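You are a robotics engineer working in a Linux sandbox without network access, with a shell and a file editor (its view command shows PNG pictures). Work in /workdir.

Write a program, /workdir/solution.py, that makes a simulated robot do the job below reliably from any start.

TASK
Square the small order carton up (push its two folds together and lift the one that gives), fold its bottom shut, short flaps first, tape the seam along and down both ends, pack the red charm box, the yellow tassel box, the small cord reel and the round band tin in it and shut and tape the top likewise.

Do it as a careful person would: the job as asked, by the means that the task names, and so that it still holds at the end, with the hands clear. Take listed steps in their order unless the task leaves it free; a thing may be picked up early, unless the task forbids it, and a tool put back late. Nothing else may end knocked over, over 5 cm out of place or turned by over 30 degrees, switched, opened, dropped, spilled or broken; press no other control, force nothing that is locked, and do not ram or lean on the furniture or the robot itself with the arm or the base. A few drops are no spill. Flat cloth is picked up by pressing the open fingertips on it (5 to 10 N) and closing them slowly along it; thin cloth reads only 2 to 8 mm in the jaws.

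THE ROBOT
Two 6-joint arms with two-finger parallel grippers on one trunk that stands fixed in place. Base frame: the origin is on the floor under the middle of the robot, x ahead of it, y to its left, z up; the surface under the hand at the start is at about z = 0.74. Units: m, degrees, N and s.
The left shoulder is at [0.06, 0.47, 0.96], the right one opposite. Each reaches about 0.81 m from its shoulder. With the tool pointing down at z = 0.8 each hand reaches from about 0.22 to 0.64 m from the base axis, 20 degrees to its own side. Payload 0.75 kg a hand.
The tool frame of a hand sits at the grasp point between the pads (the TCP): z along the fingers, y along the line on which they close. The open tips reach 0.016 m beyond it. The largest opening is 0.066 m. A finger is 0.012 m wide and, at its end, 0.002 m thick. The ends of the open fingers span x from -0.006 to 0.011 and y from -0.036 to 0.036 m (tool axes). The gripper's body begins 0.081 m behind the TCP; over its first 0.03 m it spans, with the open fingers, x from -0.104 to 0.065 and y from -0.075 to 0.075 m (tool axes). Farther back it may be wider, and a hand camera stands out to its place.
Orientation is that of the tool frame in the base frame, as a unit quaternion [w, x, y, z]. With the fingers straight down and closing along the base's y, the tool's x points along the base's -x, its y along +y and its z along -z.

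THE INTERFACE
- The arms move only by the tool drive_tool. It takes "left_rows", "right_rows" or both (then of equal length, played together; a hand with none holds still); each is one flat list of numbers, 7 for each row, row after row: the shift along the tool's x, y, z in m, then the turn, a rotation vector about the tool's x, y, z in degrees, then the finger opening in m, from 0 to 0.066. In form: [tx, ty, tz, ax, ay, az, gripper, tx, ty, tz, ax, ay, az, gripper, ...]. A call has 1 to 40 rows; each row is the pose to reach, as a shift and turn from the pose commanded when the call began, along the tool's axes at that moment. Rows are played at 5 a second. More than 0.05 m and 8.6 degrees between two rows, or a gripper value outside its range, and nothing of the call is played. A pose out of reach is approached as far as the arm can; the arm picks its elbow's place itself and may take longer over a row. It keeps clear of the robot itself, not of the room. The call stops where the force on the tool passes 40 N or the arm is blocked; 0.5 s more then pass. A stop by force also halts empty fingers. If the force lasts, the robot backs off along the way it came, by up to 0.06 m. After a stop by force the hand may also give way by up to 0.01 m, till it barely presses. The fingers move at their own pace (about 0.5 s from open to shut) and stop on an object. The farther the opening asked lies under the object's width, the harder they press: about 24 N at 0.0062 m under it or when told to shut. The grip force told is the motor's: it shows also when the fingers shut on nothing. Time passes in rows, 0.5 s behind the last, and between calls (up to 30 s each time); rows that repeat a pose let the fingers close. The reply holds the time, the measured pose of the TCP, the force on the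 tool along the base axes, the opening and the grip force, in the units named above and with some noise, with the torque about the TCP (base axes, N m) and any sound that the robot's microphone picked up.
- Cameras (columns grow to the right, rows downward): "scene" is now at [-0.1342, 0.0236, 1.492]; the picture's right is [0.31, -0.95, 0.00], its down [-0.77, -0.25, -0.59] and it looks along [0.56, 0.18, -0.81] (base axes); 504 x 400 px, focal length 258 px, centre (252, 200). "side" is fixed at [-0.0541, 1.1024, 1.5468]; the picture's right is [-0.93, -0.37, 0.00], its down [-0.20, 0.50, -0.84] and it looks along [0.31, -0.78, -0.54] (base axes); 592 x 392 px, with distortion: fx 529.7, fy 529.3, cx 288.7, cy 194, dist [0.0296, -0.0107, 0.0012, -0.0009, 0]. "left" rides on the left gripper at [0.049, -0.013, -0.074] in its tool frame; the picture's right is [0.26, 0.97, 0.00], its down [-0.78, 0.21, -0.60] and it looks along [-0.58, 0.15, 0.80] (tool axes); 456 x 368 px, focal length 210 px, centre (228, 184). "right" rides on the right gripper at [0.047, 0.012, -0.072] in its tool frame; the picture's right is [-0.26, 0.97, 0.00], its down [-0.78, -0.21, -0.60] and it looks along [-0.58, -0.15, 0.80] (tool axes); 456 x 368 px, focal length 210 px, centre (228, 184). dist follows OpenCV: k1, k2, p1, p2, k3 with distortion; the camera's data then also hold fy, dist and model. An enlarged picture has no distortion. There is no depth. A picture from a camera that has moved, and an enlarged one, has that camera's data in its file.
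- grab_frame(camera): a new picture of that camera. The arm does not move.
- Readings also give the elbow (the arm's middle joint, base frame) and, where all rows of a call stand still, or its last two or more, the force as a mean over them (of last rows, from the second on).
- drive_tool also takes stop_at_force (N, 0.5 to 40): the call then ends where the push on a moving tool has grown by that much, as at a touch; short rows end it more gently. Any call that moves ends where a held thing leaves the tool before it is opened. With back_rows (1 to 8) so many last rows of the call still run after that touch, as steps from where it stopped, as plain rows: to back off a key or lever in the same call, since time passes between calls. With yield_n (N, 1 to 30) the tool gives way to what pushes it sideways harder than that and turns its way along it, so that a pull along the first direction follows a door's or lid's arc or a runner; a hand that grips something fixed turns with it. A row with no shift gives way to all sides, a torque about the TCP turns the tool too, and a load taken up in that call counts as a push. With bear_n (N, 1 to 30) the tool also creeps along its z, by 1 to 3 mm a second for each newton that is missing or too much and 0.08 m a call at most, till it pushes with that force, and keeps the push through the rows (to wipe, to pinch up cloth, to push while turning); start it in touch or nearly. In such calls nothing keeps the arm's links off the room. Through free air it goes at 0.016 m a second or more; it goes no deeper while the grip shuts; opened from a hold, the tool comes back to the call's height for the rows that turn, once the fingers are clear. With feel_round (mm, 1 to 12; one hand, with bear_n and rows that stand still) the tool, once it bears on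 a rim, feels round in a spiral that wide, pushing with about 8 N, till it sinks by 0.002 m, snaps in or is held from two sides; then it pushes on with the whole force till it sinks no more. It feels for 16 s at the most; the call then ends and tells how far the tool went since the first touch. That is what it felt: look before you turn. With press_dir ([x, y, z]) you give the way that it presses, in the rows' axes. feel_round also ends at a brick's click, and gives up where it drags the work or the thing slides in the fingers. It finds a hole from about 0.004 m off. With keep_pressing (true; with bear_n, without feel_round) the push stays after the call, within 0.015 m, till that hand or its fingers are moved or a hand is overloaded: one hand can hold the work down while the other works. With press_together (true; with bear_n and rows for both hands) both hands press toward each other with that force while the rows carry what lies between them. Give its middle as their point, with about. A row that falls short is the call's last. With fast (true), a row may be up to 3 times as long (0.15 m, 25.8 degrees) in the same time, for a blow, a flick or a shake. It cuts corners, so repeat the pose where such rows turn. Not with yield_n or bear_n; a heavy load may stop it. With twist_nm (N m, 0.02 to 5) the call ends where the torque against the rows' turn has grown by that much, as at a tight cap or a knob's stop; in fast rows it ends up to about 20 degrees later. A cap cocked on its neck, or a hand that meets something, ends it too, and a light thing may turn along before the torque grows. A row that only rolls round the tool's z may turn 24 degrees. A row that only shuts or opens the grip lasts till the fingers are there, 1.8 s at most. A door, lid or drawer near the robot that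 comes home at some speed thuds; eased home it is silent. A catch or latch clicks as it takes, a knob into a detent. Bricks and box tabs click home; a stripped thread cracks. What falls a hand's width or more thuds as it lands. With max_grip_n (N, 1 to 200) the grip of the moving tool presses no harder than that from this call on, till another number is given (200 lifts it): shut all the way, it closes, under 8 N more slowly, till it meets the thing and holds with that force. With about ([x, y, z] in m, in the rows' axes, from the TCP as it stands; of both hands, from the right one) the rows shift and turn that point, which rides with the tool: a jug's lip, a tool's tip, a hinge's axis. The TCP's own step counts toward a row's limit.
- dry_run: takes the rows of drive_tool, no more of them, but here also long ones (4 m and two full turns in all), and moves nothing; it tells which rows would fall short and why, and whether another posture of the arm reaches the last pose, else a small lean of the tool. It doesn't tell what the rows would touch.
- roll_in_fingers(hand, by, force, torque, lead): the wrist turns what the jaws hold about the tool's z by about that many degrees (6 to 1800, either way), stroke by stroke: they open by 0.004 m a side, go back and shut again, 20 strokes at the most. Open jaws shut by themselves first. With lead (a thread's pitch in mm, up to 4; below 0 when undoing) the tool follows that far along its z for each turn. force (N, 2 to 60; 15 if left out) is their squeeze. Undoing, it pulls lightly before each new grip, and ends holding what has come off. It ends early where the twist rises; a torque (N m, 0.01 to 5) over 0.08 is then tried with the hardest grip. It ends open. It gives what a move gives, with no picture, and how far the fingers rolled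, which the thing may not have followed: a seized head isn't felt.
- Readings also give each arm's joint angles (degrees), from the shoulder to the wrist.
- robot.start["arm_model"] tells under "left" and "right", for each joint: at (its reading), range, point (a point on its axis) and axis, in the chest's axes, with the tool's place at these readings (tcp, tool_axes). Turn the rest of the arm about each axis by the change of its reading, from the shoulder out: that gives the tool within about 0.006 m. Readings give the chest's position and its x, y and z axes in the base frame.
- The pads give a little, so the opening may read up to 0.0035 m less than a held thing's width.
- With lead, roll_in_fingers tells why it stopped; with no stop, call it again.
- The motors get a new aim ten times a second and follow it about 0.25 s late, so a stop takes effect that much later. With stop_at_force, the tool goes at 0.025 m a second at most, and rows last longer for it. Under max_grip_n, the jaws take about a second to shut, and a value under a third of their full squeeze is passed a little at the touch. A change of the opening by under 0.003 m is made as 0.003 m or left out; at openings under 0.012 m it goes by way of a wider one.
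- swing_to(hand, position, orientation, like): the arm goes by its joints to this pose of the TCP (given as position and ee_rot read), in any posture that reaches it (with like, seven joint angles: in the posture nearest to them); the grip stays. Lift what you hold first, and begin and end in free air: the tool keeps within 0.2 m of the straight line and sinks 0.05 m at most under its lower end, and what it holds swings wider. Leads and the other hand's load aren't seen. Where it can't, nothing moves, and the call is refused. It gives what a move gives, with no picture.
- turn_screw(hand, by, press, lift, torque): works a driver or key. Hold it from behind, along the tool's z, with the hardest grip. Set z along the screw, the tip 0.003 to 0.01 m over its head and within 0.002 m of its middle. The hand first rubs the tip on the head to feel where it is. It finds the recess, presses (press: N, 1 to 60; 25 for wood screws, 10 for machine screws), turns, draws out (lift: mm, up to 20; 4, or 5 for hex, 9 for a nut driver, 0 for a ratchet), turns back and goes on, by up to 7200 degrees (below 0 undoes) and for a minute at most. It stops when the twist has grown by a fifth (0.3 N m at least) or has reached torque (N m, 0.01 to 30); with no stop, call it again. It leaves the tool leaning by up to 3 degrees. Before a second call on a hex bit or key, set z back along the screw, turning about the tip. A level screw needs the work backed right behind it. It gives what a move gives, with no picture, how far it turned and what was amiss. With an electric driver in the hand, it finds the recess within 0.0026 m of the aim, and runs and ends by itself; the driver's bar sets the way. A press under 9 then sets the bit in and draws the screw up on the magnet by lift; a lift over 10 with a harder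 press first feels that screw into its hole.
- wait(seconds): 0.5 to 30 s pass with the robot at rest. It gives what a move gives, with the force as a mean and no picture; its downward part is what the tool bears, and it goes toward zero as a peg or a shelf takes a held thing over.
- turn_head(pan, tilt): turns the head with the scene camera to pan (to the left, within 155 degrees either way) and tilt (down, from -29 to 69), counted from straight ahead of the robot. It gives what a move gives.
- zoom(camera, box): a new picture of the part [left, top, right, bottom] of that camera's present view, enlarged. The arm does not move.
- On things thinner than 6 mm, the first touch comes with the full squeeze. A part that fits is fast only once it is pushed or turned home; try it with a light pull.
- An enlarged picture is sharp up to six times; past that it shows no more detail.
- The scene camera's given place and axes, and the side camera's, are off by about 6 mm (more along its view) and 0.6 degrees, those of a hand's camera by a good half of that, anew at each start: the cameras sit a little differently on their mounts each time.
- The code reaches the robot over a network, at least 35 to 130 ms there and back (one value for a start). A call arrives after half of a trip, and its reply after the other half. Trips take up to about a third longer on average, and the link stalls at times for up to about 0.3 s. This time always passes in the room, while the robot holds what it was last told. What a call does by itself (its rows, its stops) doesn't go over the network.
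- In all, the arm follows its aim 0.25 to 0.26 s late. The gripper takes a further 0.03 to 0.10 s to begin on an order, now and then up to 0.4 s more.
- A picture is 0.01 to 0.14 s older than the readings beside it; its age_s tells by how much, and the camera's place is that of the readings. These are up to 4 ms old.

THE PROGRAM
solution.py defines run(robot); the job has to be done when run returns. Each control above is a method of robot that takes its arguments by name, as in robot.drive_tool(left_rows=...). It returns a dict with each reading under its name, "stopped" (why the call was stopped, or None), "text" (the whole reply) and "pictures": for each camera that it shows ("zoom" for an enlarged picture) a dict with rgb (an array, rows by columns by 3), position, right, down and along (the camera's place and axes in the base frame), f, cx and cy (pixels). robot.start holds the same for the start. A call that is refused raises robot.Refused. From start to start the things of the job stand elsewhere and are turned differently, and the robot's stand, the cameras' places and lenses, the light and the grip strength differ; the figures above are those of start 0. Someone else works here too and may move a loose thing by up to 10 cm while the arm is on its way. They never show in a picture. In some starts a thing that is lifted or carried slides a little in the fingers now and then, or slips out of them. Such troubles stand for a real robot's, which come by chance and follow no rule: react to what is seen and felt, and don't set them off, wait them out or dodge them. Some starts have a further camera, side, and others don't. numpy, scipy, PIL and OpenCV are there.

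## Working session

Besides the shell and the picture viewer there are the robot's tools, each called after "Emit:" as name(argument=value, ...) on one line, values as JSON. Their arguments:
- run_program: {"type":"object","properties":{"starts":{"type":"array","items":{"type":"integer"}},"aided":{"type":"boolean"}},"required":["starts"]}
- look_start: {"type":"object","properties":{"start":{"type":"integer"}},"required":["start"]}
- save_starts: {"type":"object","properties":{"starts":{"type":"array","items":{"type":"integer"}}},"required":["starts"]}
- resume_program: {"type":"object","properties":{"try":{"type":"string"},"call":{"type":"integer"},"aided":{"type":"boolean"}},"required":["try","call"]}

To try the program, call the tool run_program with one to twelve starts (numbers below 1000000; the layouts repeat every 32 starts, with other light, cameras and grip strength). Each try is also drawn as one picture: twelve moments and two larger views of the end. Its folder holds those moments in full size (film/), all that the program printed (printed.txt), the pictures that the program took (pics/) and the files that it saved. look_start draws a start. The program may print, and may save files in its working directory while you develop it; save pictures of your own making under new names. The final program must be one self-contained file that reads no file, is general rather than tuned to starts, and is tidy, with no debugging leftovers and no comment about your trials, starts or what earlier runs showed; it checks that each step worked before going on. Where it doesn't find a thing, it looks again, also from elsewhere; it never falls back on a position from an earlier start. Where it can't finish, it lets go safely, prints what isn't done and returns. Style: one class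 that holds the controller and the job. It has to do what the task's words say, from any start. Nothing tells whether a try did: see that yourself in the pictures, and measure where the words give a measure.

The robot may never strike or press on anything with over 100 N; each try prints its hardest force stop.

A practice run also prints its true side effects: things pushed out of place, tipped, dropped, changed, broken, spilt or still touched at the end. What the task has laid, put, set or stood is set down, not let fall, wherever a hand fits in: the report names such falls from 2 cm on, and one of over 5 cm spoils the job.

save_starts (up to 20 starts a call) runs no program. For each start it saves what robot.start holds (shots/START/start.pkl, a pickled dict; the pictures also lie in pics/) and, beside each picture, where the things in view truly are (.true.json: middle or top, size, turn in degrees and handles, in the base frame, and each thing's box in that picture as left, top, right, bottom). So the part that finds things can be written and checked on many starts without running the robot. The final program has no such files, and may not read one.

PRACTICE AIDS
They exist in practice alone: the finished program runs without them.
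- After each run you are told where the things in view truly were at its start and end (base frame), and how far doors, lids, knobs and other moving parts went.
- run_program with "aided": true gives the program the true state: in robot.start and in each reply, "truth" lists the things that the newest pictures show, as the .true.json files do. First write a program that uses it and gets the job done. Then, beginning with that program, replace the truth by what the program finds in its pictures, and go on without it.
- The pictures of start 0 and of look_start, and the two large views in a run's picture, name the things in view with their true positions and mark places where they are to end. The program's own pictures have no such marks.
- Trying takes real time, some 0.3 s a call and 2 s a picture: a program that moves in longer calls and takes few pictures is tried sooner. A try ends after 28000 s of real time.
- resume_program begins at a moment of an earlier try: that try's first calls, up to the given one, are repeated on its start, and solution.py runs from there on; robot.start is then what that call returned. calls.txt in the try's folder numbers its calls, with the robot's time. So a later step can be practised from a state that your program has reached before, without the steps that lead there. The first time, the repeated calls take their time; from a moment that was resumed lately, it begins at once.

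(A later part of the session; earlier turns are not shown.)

View /workdir/view/a.png

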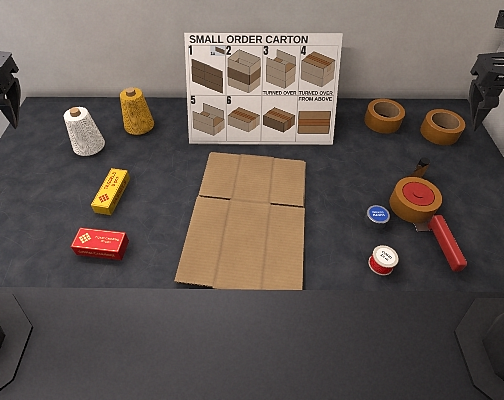

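```bash
cd /workdir && wc -l src/*.py && grep -n "def " src/job.py
```

```text
  226 src/ctrl.py
  121 src/eye.py
  176 src/geom.py
  798 src/job.py
  211 src/see.py
 1532 total
38:def bending(angle):
43:def easel(foot, right, left):
51:    def __init__(self, robot):
73:    def obstacles(self):
81:    def both(self, ways, **options):
85:    def off_goal(self, hand):
88:    def free_hands(self):
91:    def park(self, *hands):
97:    def at(self, along, across, up=0.0):
100:    def approach(self, ways):
111:    def retreat(self):
130:    def attempt(self, what, step):
147:    def pusher(self, tip, tilt, force=None):
152:    def lifter(self, tip, swivel, tilt, force=None):
157:    def lifter_tip(self):
160:    def touch_table(self, hand, tip):
169:    def flatten(self):
171:        def on_top(up, force=0.0):
182:    def square(self):
184:        def beside(up):
216:        def opened(angle):
226:        def open_by(*angles):
251:        def leaning(angle, up):
267:    def clamp(middle, yaw, roll, left_tilt, right_tilt, right_roll, gap, force=0.0, out=0.0, twist=0.0):
274:    def carry(self, force, path, stance, flaps, place):
276:        def slack_in_clamp():
284:        def raised(pose, up):
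312:    def stand_up(self):
314:        def path():
324:    def slide(self, place, yaw, leeway=1.0):
326:        def pose(centre, yaw):
337:    def turn_over(self):
339:        def path():
352:    def fold_short_flaps(self):
354:        def astride(hand, tilt, gap, out, up, sway=0.0):
359:        def pair(*pose):
400:    def on_flap(self, side, along, angle, R, force=0.0, radius=0.071, out=0.003):
409:    def flap_is_down(self, pusher):
414:    def fold_near_flap(self):
416:        def hold(up, out, force=0.0):
420:        def push(angle, force=0.0, out=0.003):
442:    def fold_far_flap(self):
443:        def push(angle, force=0.0, out=0.003):
446:        def brace(force=0.0, out=0.003):
461:    def hold_flaps_shut(self):
463:        def tent(angle, force=0.0, up=0.0):
476:    def flare_long_flaps(self):
478:        def brace(up, out, force=0.0):
481:        def pull(angle, force=0.0, radius=0.066, out=0.008):
501:    def grasp(self, name, middle=None, like=None):
518:        def worth(way):
525:    def hover(self, name, height):
543:    def pick(self, name, lift):
560:    def put_down(self, hand, way, place, lift):
568:    def put_back(self, hand):
573:    def free_room(self, name, middle):
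587:    def make_room(self):
589:        def room(place, yaw):
615:    def pack(self, name):
643:    def lies_inside(self, name):
652:    def roller_at(self, along, up, lean, force=(0, 0)):
662:    def roll(self, *poses, **options):
666:    def roll_on_wall(self, side, lean, start, end):
670:        def beyond():
688:    def lay_tape(self):
690:        def feasible(side, lean):
696:        def stray():
739:    def tape_shows(self, view, points):
750:    def check_tape(self):
761:    def seal(self):
780:    def plan(self):
781:        def shutting(side):
789:    def run(self):
```

```bash
cd /workdir && sed -n 1,266p src/job.py
```

```text
DOWN = aim(0, 0, 180)
FOLD = 0.205  # half the length of the flat carton
END, WALL = 0.122, 0.0868  # half the outer length and width of the squared carton
RIM = {'bottom': 0.927, 'top': 0.843}  # height of the walls' upper edge, by the side that is up
FOLDING = vec(0.385, 0.025, 0), 100.0  # where the carton stands, and its yaw
TURNING = vec(0.376, -0.095, 0), 100.0
TAPING = (vec(0.372, -0.122, 0), 142.5), (vec(0.374, -0.11, 0), 143.5), (vec(0.376, -0.098, 0), 145.0), (vec(0.38, -0.085, 0), 148.0)
RED, YELLOW, REEL, TIN, GUN = 'red charm box', 'yellow tassel box', 'small cord reel', 'round band tin', 'tape gun'
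SIZE = {RED: vec(0.11, 0.052, 0.036), YELLOW: vec(0.125, 0.045, 0.032), REEL: vec(0.054, 0.054, 0.038),
        TIN: vec(0.054, 0.054, 0.03), GUN: vec(0.307, 0.125, 0.058)}
HAND = {RED: 'left', YELLOW: 'left', REEL: 'right', TIN: 'right', GUN: 'right'}
GIRTH = {RED: 0.052, YELLOW: 0.045, REEL: 0.054, TIN: 0.054, GUN: 0.022}  # where the fingers take it
GRASP_HEIGHT = 0.027
# The tape gun's axes run from handle to roller, to the left and up, as it lies on the table.
ROLL = vec(0.0345, 0.009, 0)  # from the middle of the gun
ROLLER = vec(0.1415, -0.053, 0)
HANDLE = vec(-0.039, -0.017, 0)
GUN_TOOL = frame(vec(sin(50), 0, -cos(50)), -Y)  # the hand, once the gun has sagged against it
GUN_TCP = vec(-0.19, 0.0353, -0.008)  # from the roller
GUN_LEVEL = 0.77
SHAPE = {**{name: [cuboid((*-SIZE[name][:2] / 2, TABLE), (*SIZE[name][:2] / 2, TABLE + SIZE[name][2]))] for name in (RED, YELLOW)},
         REEL: [drum(0.027, 0.776, 0.778), drum(0.023, 0.742, 0.776), drum(0.027, 0.74, 0.742)], TIN: [drum(0.023, 0.77, 0.77)],
         GUN: [drum(0.0545, 0.746, 0.794, ROLL), drum(0.0125, 0.746, 0.794, ROLLER), cuboid((-0.1535, -0.0275, 0.751), (-0.0315, -0.0065, 0.787)),
               np.array([(x, y, z) for x, y in ((0.083, 0.034), (0.131, -0.059)) for z in (0.746, 0.794)])]}
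GUN_PARTS = [(ROLL, turned, vec(0.05, 0.029, 0.025)) for turned in (0, 60, 120)] + [(vec(-0.0925, -0.017, 0), 0, vec(0.061, 0.011, 0.018)),
                                                                                     (vec(0.112, -0.015, 0), -63, vec(0.06, 0.012, 0.025))]
TINT = {RED: ['red'], YELLOW: ['yellow'], REEL: ['white', 'red'], TIN: ['blue'], GUN: ['red', 'orange', 'yellow']}
LOAD = {name: [(x * (SIZE[name][0] - 0.05) / 2, 0, 0.005, 0.032) for x in (-1, 0, 1)] for name in (RED, YELLOW, REEL, TIN)}
LOAD[GUN] = [(*GUN_TOOL.T @ (vec(x, y, 0) - GUN_TCP), radius) for x, y, radius in ((0, 0, 0.035), (-0.05, 0.02, 0.04), (-0.107, 0.062, 0.06), (-0.28, 0.036, 0.025))]
PACKING = {YELLOW: (0.03, 0.036, 0, 22), RED: (0.016, -0.028, 0, -8), TIN: (0.06, 0.018, 0.035, 14), REEL: (0.002, -0.028, 0.036, 0)}  # u, n, height, lean
PLATFORM = cuboid((-0.1, -0.7, 0.83), (0.186, 0.7, 0.83))
SPRUNG = 53.0  # the angle to which a folded long flap springs back
FLAT = 4.0  # the angle between the walls of the flat carton


def bending(angle):
    """The force that folds a long flap, by its angle."""
    return np.interp(angle, [-30, 0, 10, 35, 60], [3, 6, 9.5, 9.5, 7])


def easel(foot, right, left):
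    """The box round a board that leans back from its foot at this x."""
    return vec(foot, (right + left) / 2, TABLE) + turn(Y, 14) @ (0.15, 0, 0.1), turn(Y, 14), vec(0.15, (left - right) / 2, 0.2)


class Job:
    """Squares, shuts, tapes and packs the carton. Its axes are u, along it to the left, and n, across it and away."""

    def __init__(self, robot):
        self.robot, self.now = robot, robot.start
        self.sent, self.goal, self.lead, self.strain = {}, {}, {}, {}
        self.offset = {hand: (np.zeros(3), np.eye(3)) for hand in HANDS}
        self.error = {hand: np.zeros(3) for hand in HANDS}
        for hand in HANDS:
            self.rebase(hand)
        self.gap = {hand: OPEN for hand in HANDS}
        self.held = {hand: None for hand in HANDS}
        self.miss = {}  # how far, in its own axes, a hand was found to lie from where it reads
        self.failures = 0  # of the present step
        self.pressing = False  # whether the left hand keeps the flaps shut
        self.mount = {camera: np.zeros(6) for camera in ('scene', *HANDS)}
        self.stance, self.centre, self.yaw = 'lying', vec(0.42, 0, TABLE), 90.0
        self.skew, self.flaps = FLAT, (0, 0, 0)  # the angles of the walls, and of the near, far and short flaps
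        self.things = {}  # middle and yaw of what lies on the table
        self.leaflet = easel(0.6, -0.45, 0.35)
        self.edge, self.wall = 0.22, -0.6  # x of the table's near edge, and y of the wall on its right
        self.taping, self.gun_tcp, self.gun_rest = TAPING[0], GUN_TCP, None
        self.brink = {1: 0.014, -1: 0.014}  # the heights, as read, at which the roller tips over the near and far ends
        self.drift = -0.006 * heading(self.taping[1] - 90)  # by which the roller strays from its readings between the far end and the near one
#CTRL
    def obstacles(self):
        boxes = [block((0.15, -1, 0), (1.2, 1, TABLE)), block((-0.4, -0.7, 0), (0.18, 0.7, 0.83)), self.leaflet,
                 block((0.6, 0.25, 0.7), (0.9, 0.65, 0.88)), block((-0.5, -1.5, 0), (1.2, self.wall, 2))]
        near, far, short = self.flaps
        half = np.abs(carton(self.stance, self.skew, min(near, SPRUNG) or -6, min(far, SPRUNG), short) - TABLE * Z).max((0, 1))
        boxes.append((vec(*self.centre[:2], TABLE), turn(Z, self.yaw), half))
        return boxes + [(middle, turn(Z, yaw), SIZE[name] / 2) for name, (middle, yaw) in self.things.items()]

    def both(self, ways, **options):
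        """Moves both hands through a list of (left, right) waypoints."""
        return self.go(left=[w[0] for w in ways], right=[w[1] for w in ways], **options)

    def off_goal(self, hand):
        return self.pose(hand)[0] - self.goal[hand].p

    def free_hands(self):
        return [hand for hand in HANDS if not self.held[hand] and not (hand == 'left' and self.pressing)]

    def park(self, *hands):
        for hand in hands:
            home = Way(vec(0.33, 0.4 * SIDE[hand], 1.12), DOWN)
            if norm(self.goal[hand].p - home.p) > 0.01:
                self.travel(hand, home)

    def at(self, along, across, up=0.0):
        return self.centre + heading(self.yaw) * along + heading(self.yaw - 90) * across + Z * up

    def approach(self, ways):
        """Brings both hands to the waypoints that a function gives for the carton, following it if it has been moved."""
        for _ in range(3):
            for hand, way in zip(HANDS, ways()):
                self.travel(hand, way)
            before = self.centre, self.yaw, self.skew
            if not self.sight_carton() or norm(self.centre - before[0]) < 0.015 and abs(self.yaw - before[1]) < 5:
                self.centre, self.yaw, self.skew = before
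                return
        raise Trouble('the carton does not stay where it is')

    def retreat(self):
        """Lets go of everything: puts back what the hands hold, and draws them back along their fingers."""
        self.pressing, ways = False, {}
        for hand in HANDS:
            p, R = self.pose(hand)
            if not self.held[hand]:
                self.offset[hand] = np.zeros(3), np.eye(3)
                if self.width(hand) > self.gap[hand] + 0.006:
                    self.grip(hand, OPEN)
            if self.clearance(hand, self.joints(hand), self.obstacles())[0] < 0.02:
                ways[hand] = Way(p, R), Way(p + (0.1 * Z if self.held[hand] else 0.03 * Z - 0.06 * R[:, 2]), R)
        if ways:
            self.go(step=0.015, **ways)
        self.park(*self.free_hands())
        for hand in HANDS:
            if self.held[hand]:
                self.put_back(hand)
                self.park(hand)

    def attempt(self, what, step):
        """Does a step; where it fails, the hands let go and it begins anew, a little differently each time."""
        for left, self.failures in zip(range(7, -1, -1), (0, 1, 2, 3, 4, 1, 2, 3)):
            try:
                if self.failures:
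                    self.retreat()
                if self.failures and self.things:
                    self.find_carton()
                return step()
            except Trouble as trouble:
                self.note('trouble', str(trouble))
                if not left:
                    raise
                print(f'Trying again to {what}, because {trouble}.')
#SEE
    # ---------------------------------------------------------------- squaring

    def pusher(self, tip, tilt, force=None):
        """The left fingertips, side by side against the left fold."""
        cant = (0, 3, -3, 0, 5)[self.failures]  # both tips have to get down to the lower layer
        return tip_at(tip, turn(Z, self.yaw - 90) @ turn(Y, cant) @ turn(X, -tilt) @ frame(-Z, X), 0.04, force)

    def lifter(self, tip, swivel, tilt, force=None):
        """The lower right fingertip against the right fold; unswivelled, the upper one reaches over the carton."""
        R = turn(heading(self.yaw - 90), 2.5 * sin(swivel) * (self.failures > 0)) @ turn(Z, self.yaw - 90 + swivel) @ turn(X, tilt) @ DOWN
        return Way(tip - TIP * R[:, 2] + R[:, 1] * OPEN / 2 + heading(self.yaw) * 0.008 * sin(swivel), R, OPEN, force, tip)

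    def lifter_tip(self):
        return self.tip('right') - self.pose('right')[1][:, 1] * OPEN / 2

    def touch_table(self, hand, tip):
        """Lowers a hand till it bears on the table; returns the height that its fingertip then reads."""
        for _ in range(2):
            self.press(hand, 5, rows=12)
            self.note('touch', tip()[2])
            if tip()[2] < TABLE + 0.012:
                return tip()[2]
        raise Trouble(f'the {hand} hand did not get down to the table')

    def flatten(self):
        """Presses a half open carton flat again."""
        def on_top(up, force=0.0):
            return tip_at(self.at(-0.02, 0, up), aim(azimuth(self.centre - shoulder(hand)), 20, 180), OPEN, -force * Z)

        hand = 'left' if self.centre[1] > 0.02 else 'right'
        self.travel(hand, on_top(0.05 + 0.173 * sin(self.skew)))
        self.go(step=0.012, **{hand: on_top(0.014, 6)})
        self.call('wait', seconds=12)
        self.go(**{hand: on_top(0.12)})
        self.skew = FLAT
        self.find_carton()

    def square(self):
        """Pushes the folds together, lifts the right one and bends the walls past square, so that they spring back to it."""
        def beside(up):
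            return self.pusher(self.at(FOLD + 0.02, 0, up), 12), self.lifter(self.at(-FOLD - 0.018, 0, up), swivel, 22)

        if self.failures and self.skew < 8:
            self.sight_carton([(self.yaw, FLAT), (self.yaw, 18)])
        if self.skew > 66:
            return
        if self.skew > 8:
            self.flatten()
        if self.failures:
            self.make_room()
        swivel = next((s for s in range(-85, -45, 4) if 0 < posture('right', *self.lifter(self.at(0.03 - FOLD, 0), s, 22)[:2])[5] < 166), -45)
        self.approach(partial(beside, 0.08))
        self.both([beside(0.05), beside(0.02)], step=0.012)
        self.settle(*HANDS)
        ground = self.touch_table('left', partial(self.tip, 'left')), self.touch_table('right', self.lifter_tip)
        u, yaw = heading(self.yaw), self.yaw
        fence, ram = self.goal['left']._replace(at=self.tip('left')), moved(self.goal['right'], 0.003 * Z)  # a fingertip that drags digs in
        self.both([(fence, ram)] + [(fence._replace(force=-push * u - 7 * Z), tip_at(ram.p + TIP * ram.R[:, 2] + 0.04 * u, ram.R, None, push * u))
                                    for push in range(0, 14, 2)], step=0.005, hold=3)
        left, right = (vec(*tip[:2], height) for tip, height in zip((self.tip('left'), self.lifter_tip() + 0.008 * u), ground))
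        self.note('folds', (left - self.centre) @ u, (right - self.centre) @ u, ground)
        if abs((left - right) @ u - 2 * FOLD - 0.008) > 0.022:
            raise Trouble('the fingertips missed the folds')
        nearest = self.centre[0] - 0.135 * abs(sin(yaw)) - FOLD * abs(cos(yaw))
        if nearest < 0.188:
            shift, tips = (0.215 - nearest) * X, (fence.at + 0.003 * Z, self.goal['right'].at)
            self.both([(tip_at(tips[0] + s, fence.R, None, -9 * u), tip_at(tips[1] + s, ram.R, None, 9 * u)) for s in (0, shift)], step=0.01, hold=2)
            self.centre = self.centre + shift
            raise Trouble("the carton lay too far under the robot's platform to open")
        slide, more = np.clip((left - 0.125 * u)[1] - 0.01, 0, 0.18), 0.0

        def opened(angle):
            """Once the left wall is steep, the left fingertips leave the table and the carton slides to the right."""
            shift = u * np.interp(angle, [56, 70], [0, -slide])
            rise = np.interp(angle, [44, 56, 70], [0, 0.008, 0.014])
            across, down = unit(vec(0.24 + 0.17 * cos(angle), 0.17 * sin(angle)))
            push = min(22 + self.failures, 3.4 / (sin(angle) * across - cos(angle) * down)) + more
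            fold = right + shift + u * 0.17 * (1 - cos(angle)) + Z * (0.17 * sin(angle) + np.interp(angle, [40, 85], [0.002, -0.018]))
            return (self.pusher(left + shift + rise * (Z - 0.3 * u), np.interp(angle, [30, 48, 85], [12, 16, 42]), -push * across * u + Z * np.interp(angle, [17, 44], [-7, 0])),
                    self.lifter(fold, np.interp(angle, [25, 70], [swivel, 0]), np.interp(angle, [60, 85], [22, 30]), push * (across * u - down * Z)))

        def open_by(*angles):
            """Returns by how much the hands stay farther apart than they should."""
            self.both([opened(a) for a in angles], step=0.012, hold=1)
            self.note('opened', angles[-1], more)
            lag = (self.off_goal('left') - self.off_goal('right')) @ u
            if abs(lag) > 0.035:
                raise Trouble('a fingertip slipped off its fold')
            return lag

        open_by(0.1, 0.2, 0.5, 1, 2, 4, 8, 12, 17, 22, 25)
        shut = self.sight_carton([(yaw, 25), (yaw, FLAT)], slope=0.175) and self.skew < 12
        self.yaw = yaw
        if shut:
            open_by(17, 8, 1)
            raise Trouble('the fold did not give')
        lag = open_by(30, 37, 44, 50, 56)
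        for angles in ((63, 70), (78, 85), (85,), (85,)):
            more = np.clip(more + 170 * lag, -1.5, 7)
            lag = open_by(*angles)
        self.press('right', 12, keep_pressing=True)
        self.go(step=0.02, left=[moved(self.goal['left'], shift) for shift in (0.02 * u + 0.015 * Z, 0.12 * u + 0.2 * Z - 0.06 * X)])
        self.rebase('right')
        corner = self.lifter_tip() + 0.005 * u
        height = corner[2] - TABLE - 0.002

        def leaning(angle, up):
            tip = corner - u * height * cos(angle) + Z * (height * (sin(angle) - 1) + up)
            return self.lifter(tip, 0, np.interp(angle, [114, 140], [30, 35]), None if up else Z * np.interp(angle, [96, 114, 125], [-15, -10, -5]))

        self.centre, self.skew = vec(*(left - (slide + 0.12) * u)[:2], TABLE), 86
        self.go(step=0.01, hold=1, right=[leaning(a, 0) for a in (92, 96, 102, 108, 114, 122, 130, 139)])
        self.note('leaning')
        self.call('wait', seconds=10)
        self.go(step=0.015, right=[leaning(a, 0.01) for a in range(130, 60, -10)] + [moved(leaning(70, 0.05), -0.05 * u)])
        self.find_carton()
        if self.skew <= 66:
            raise Trouble('the carton sank back')

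    # ---------------------------------------------------------------- carrying the carton

    @staticmethod
```

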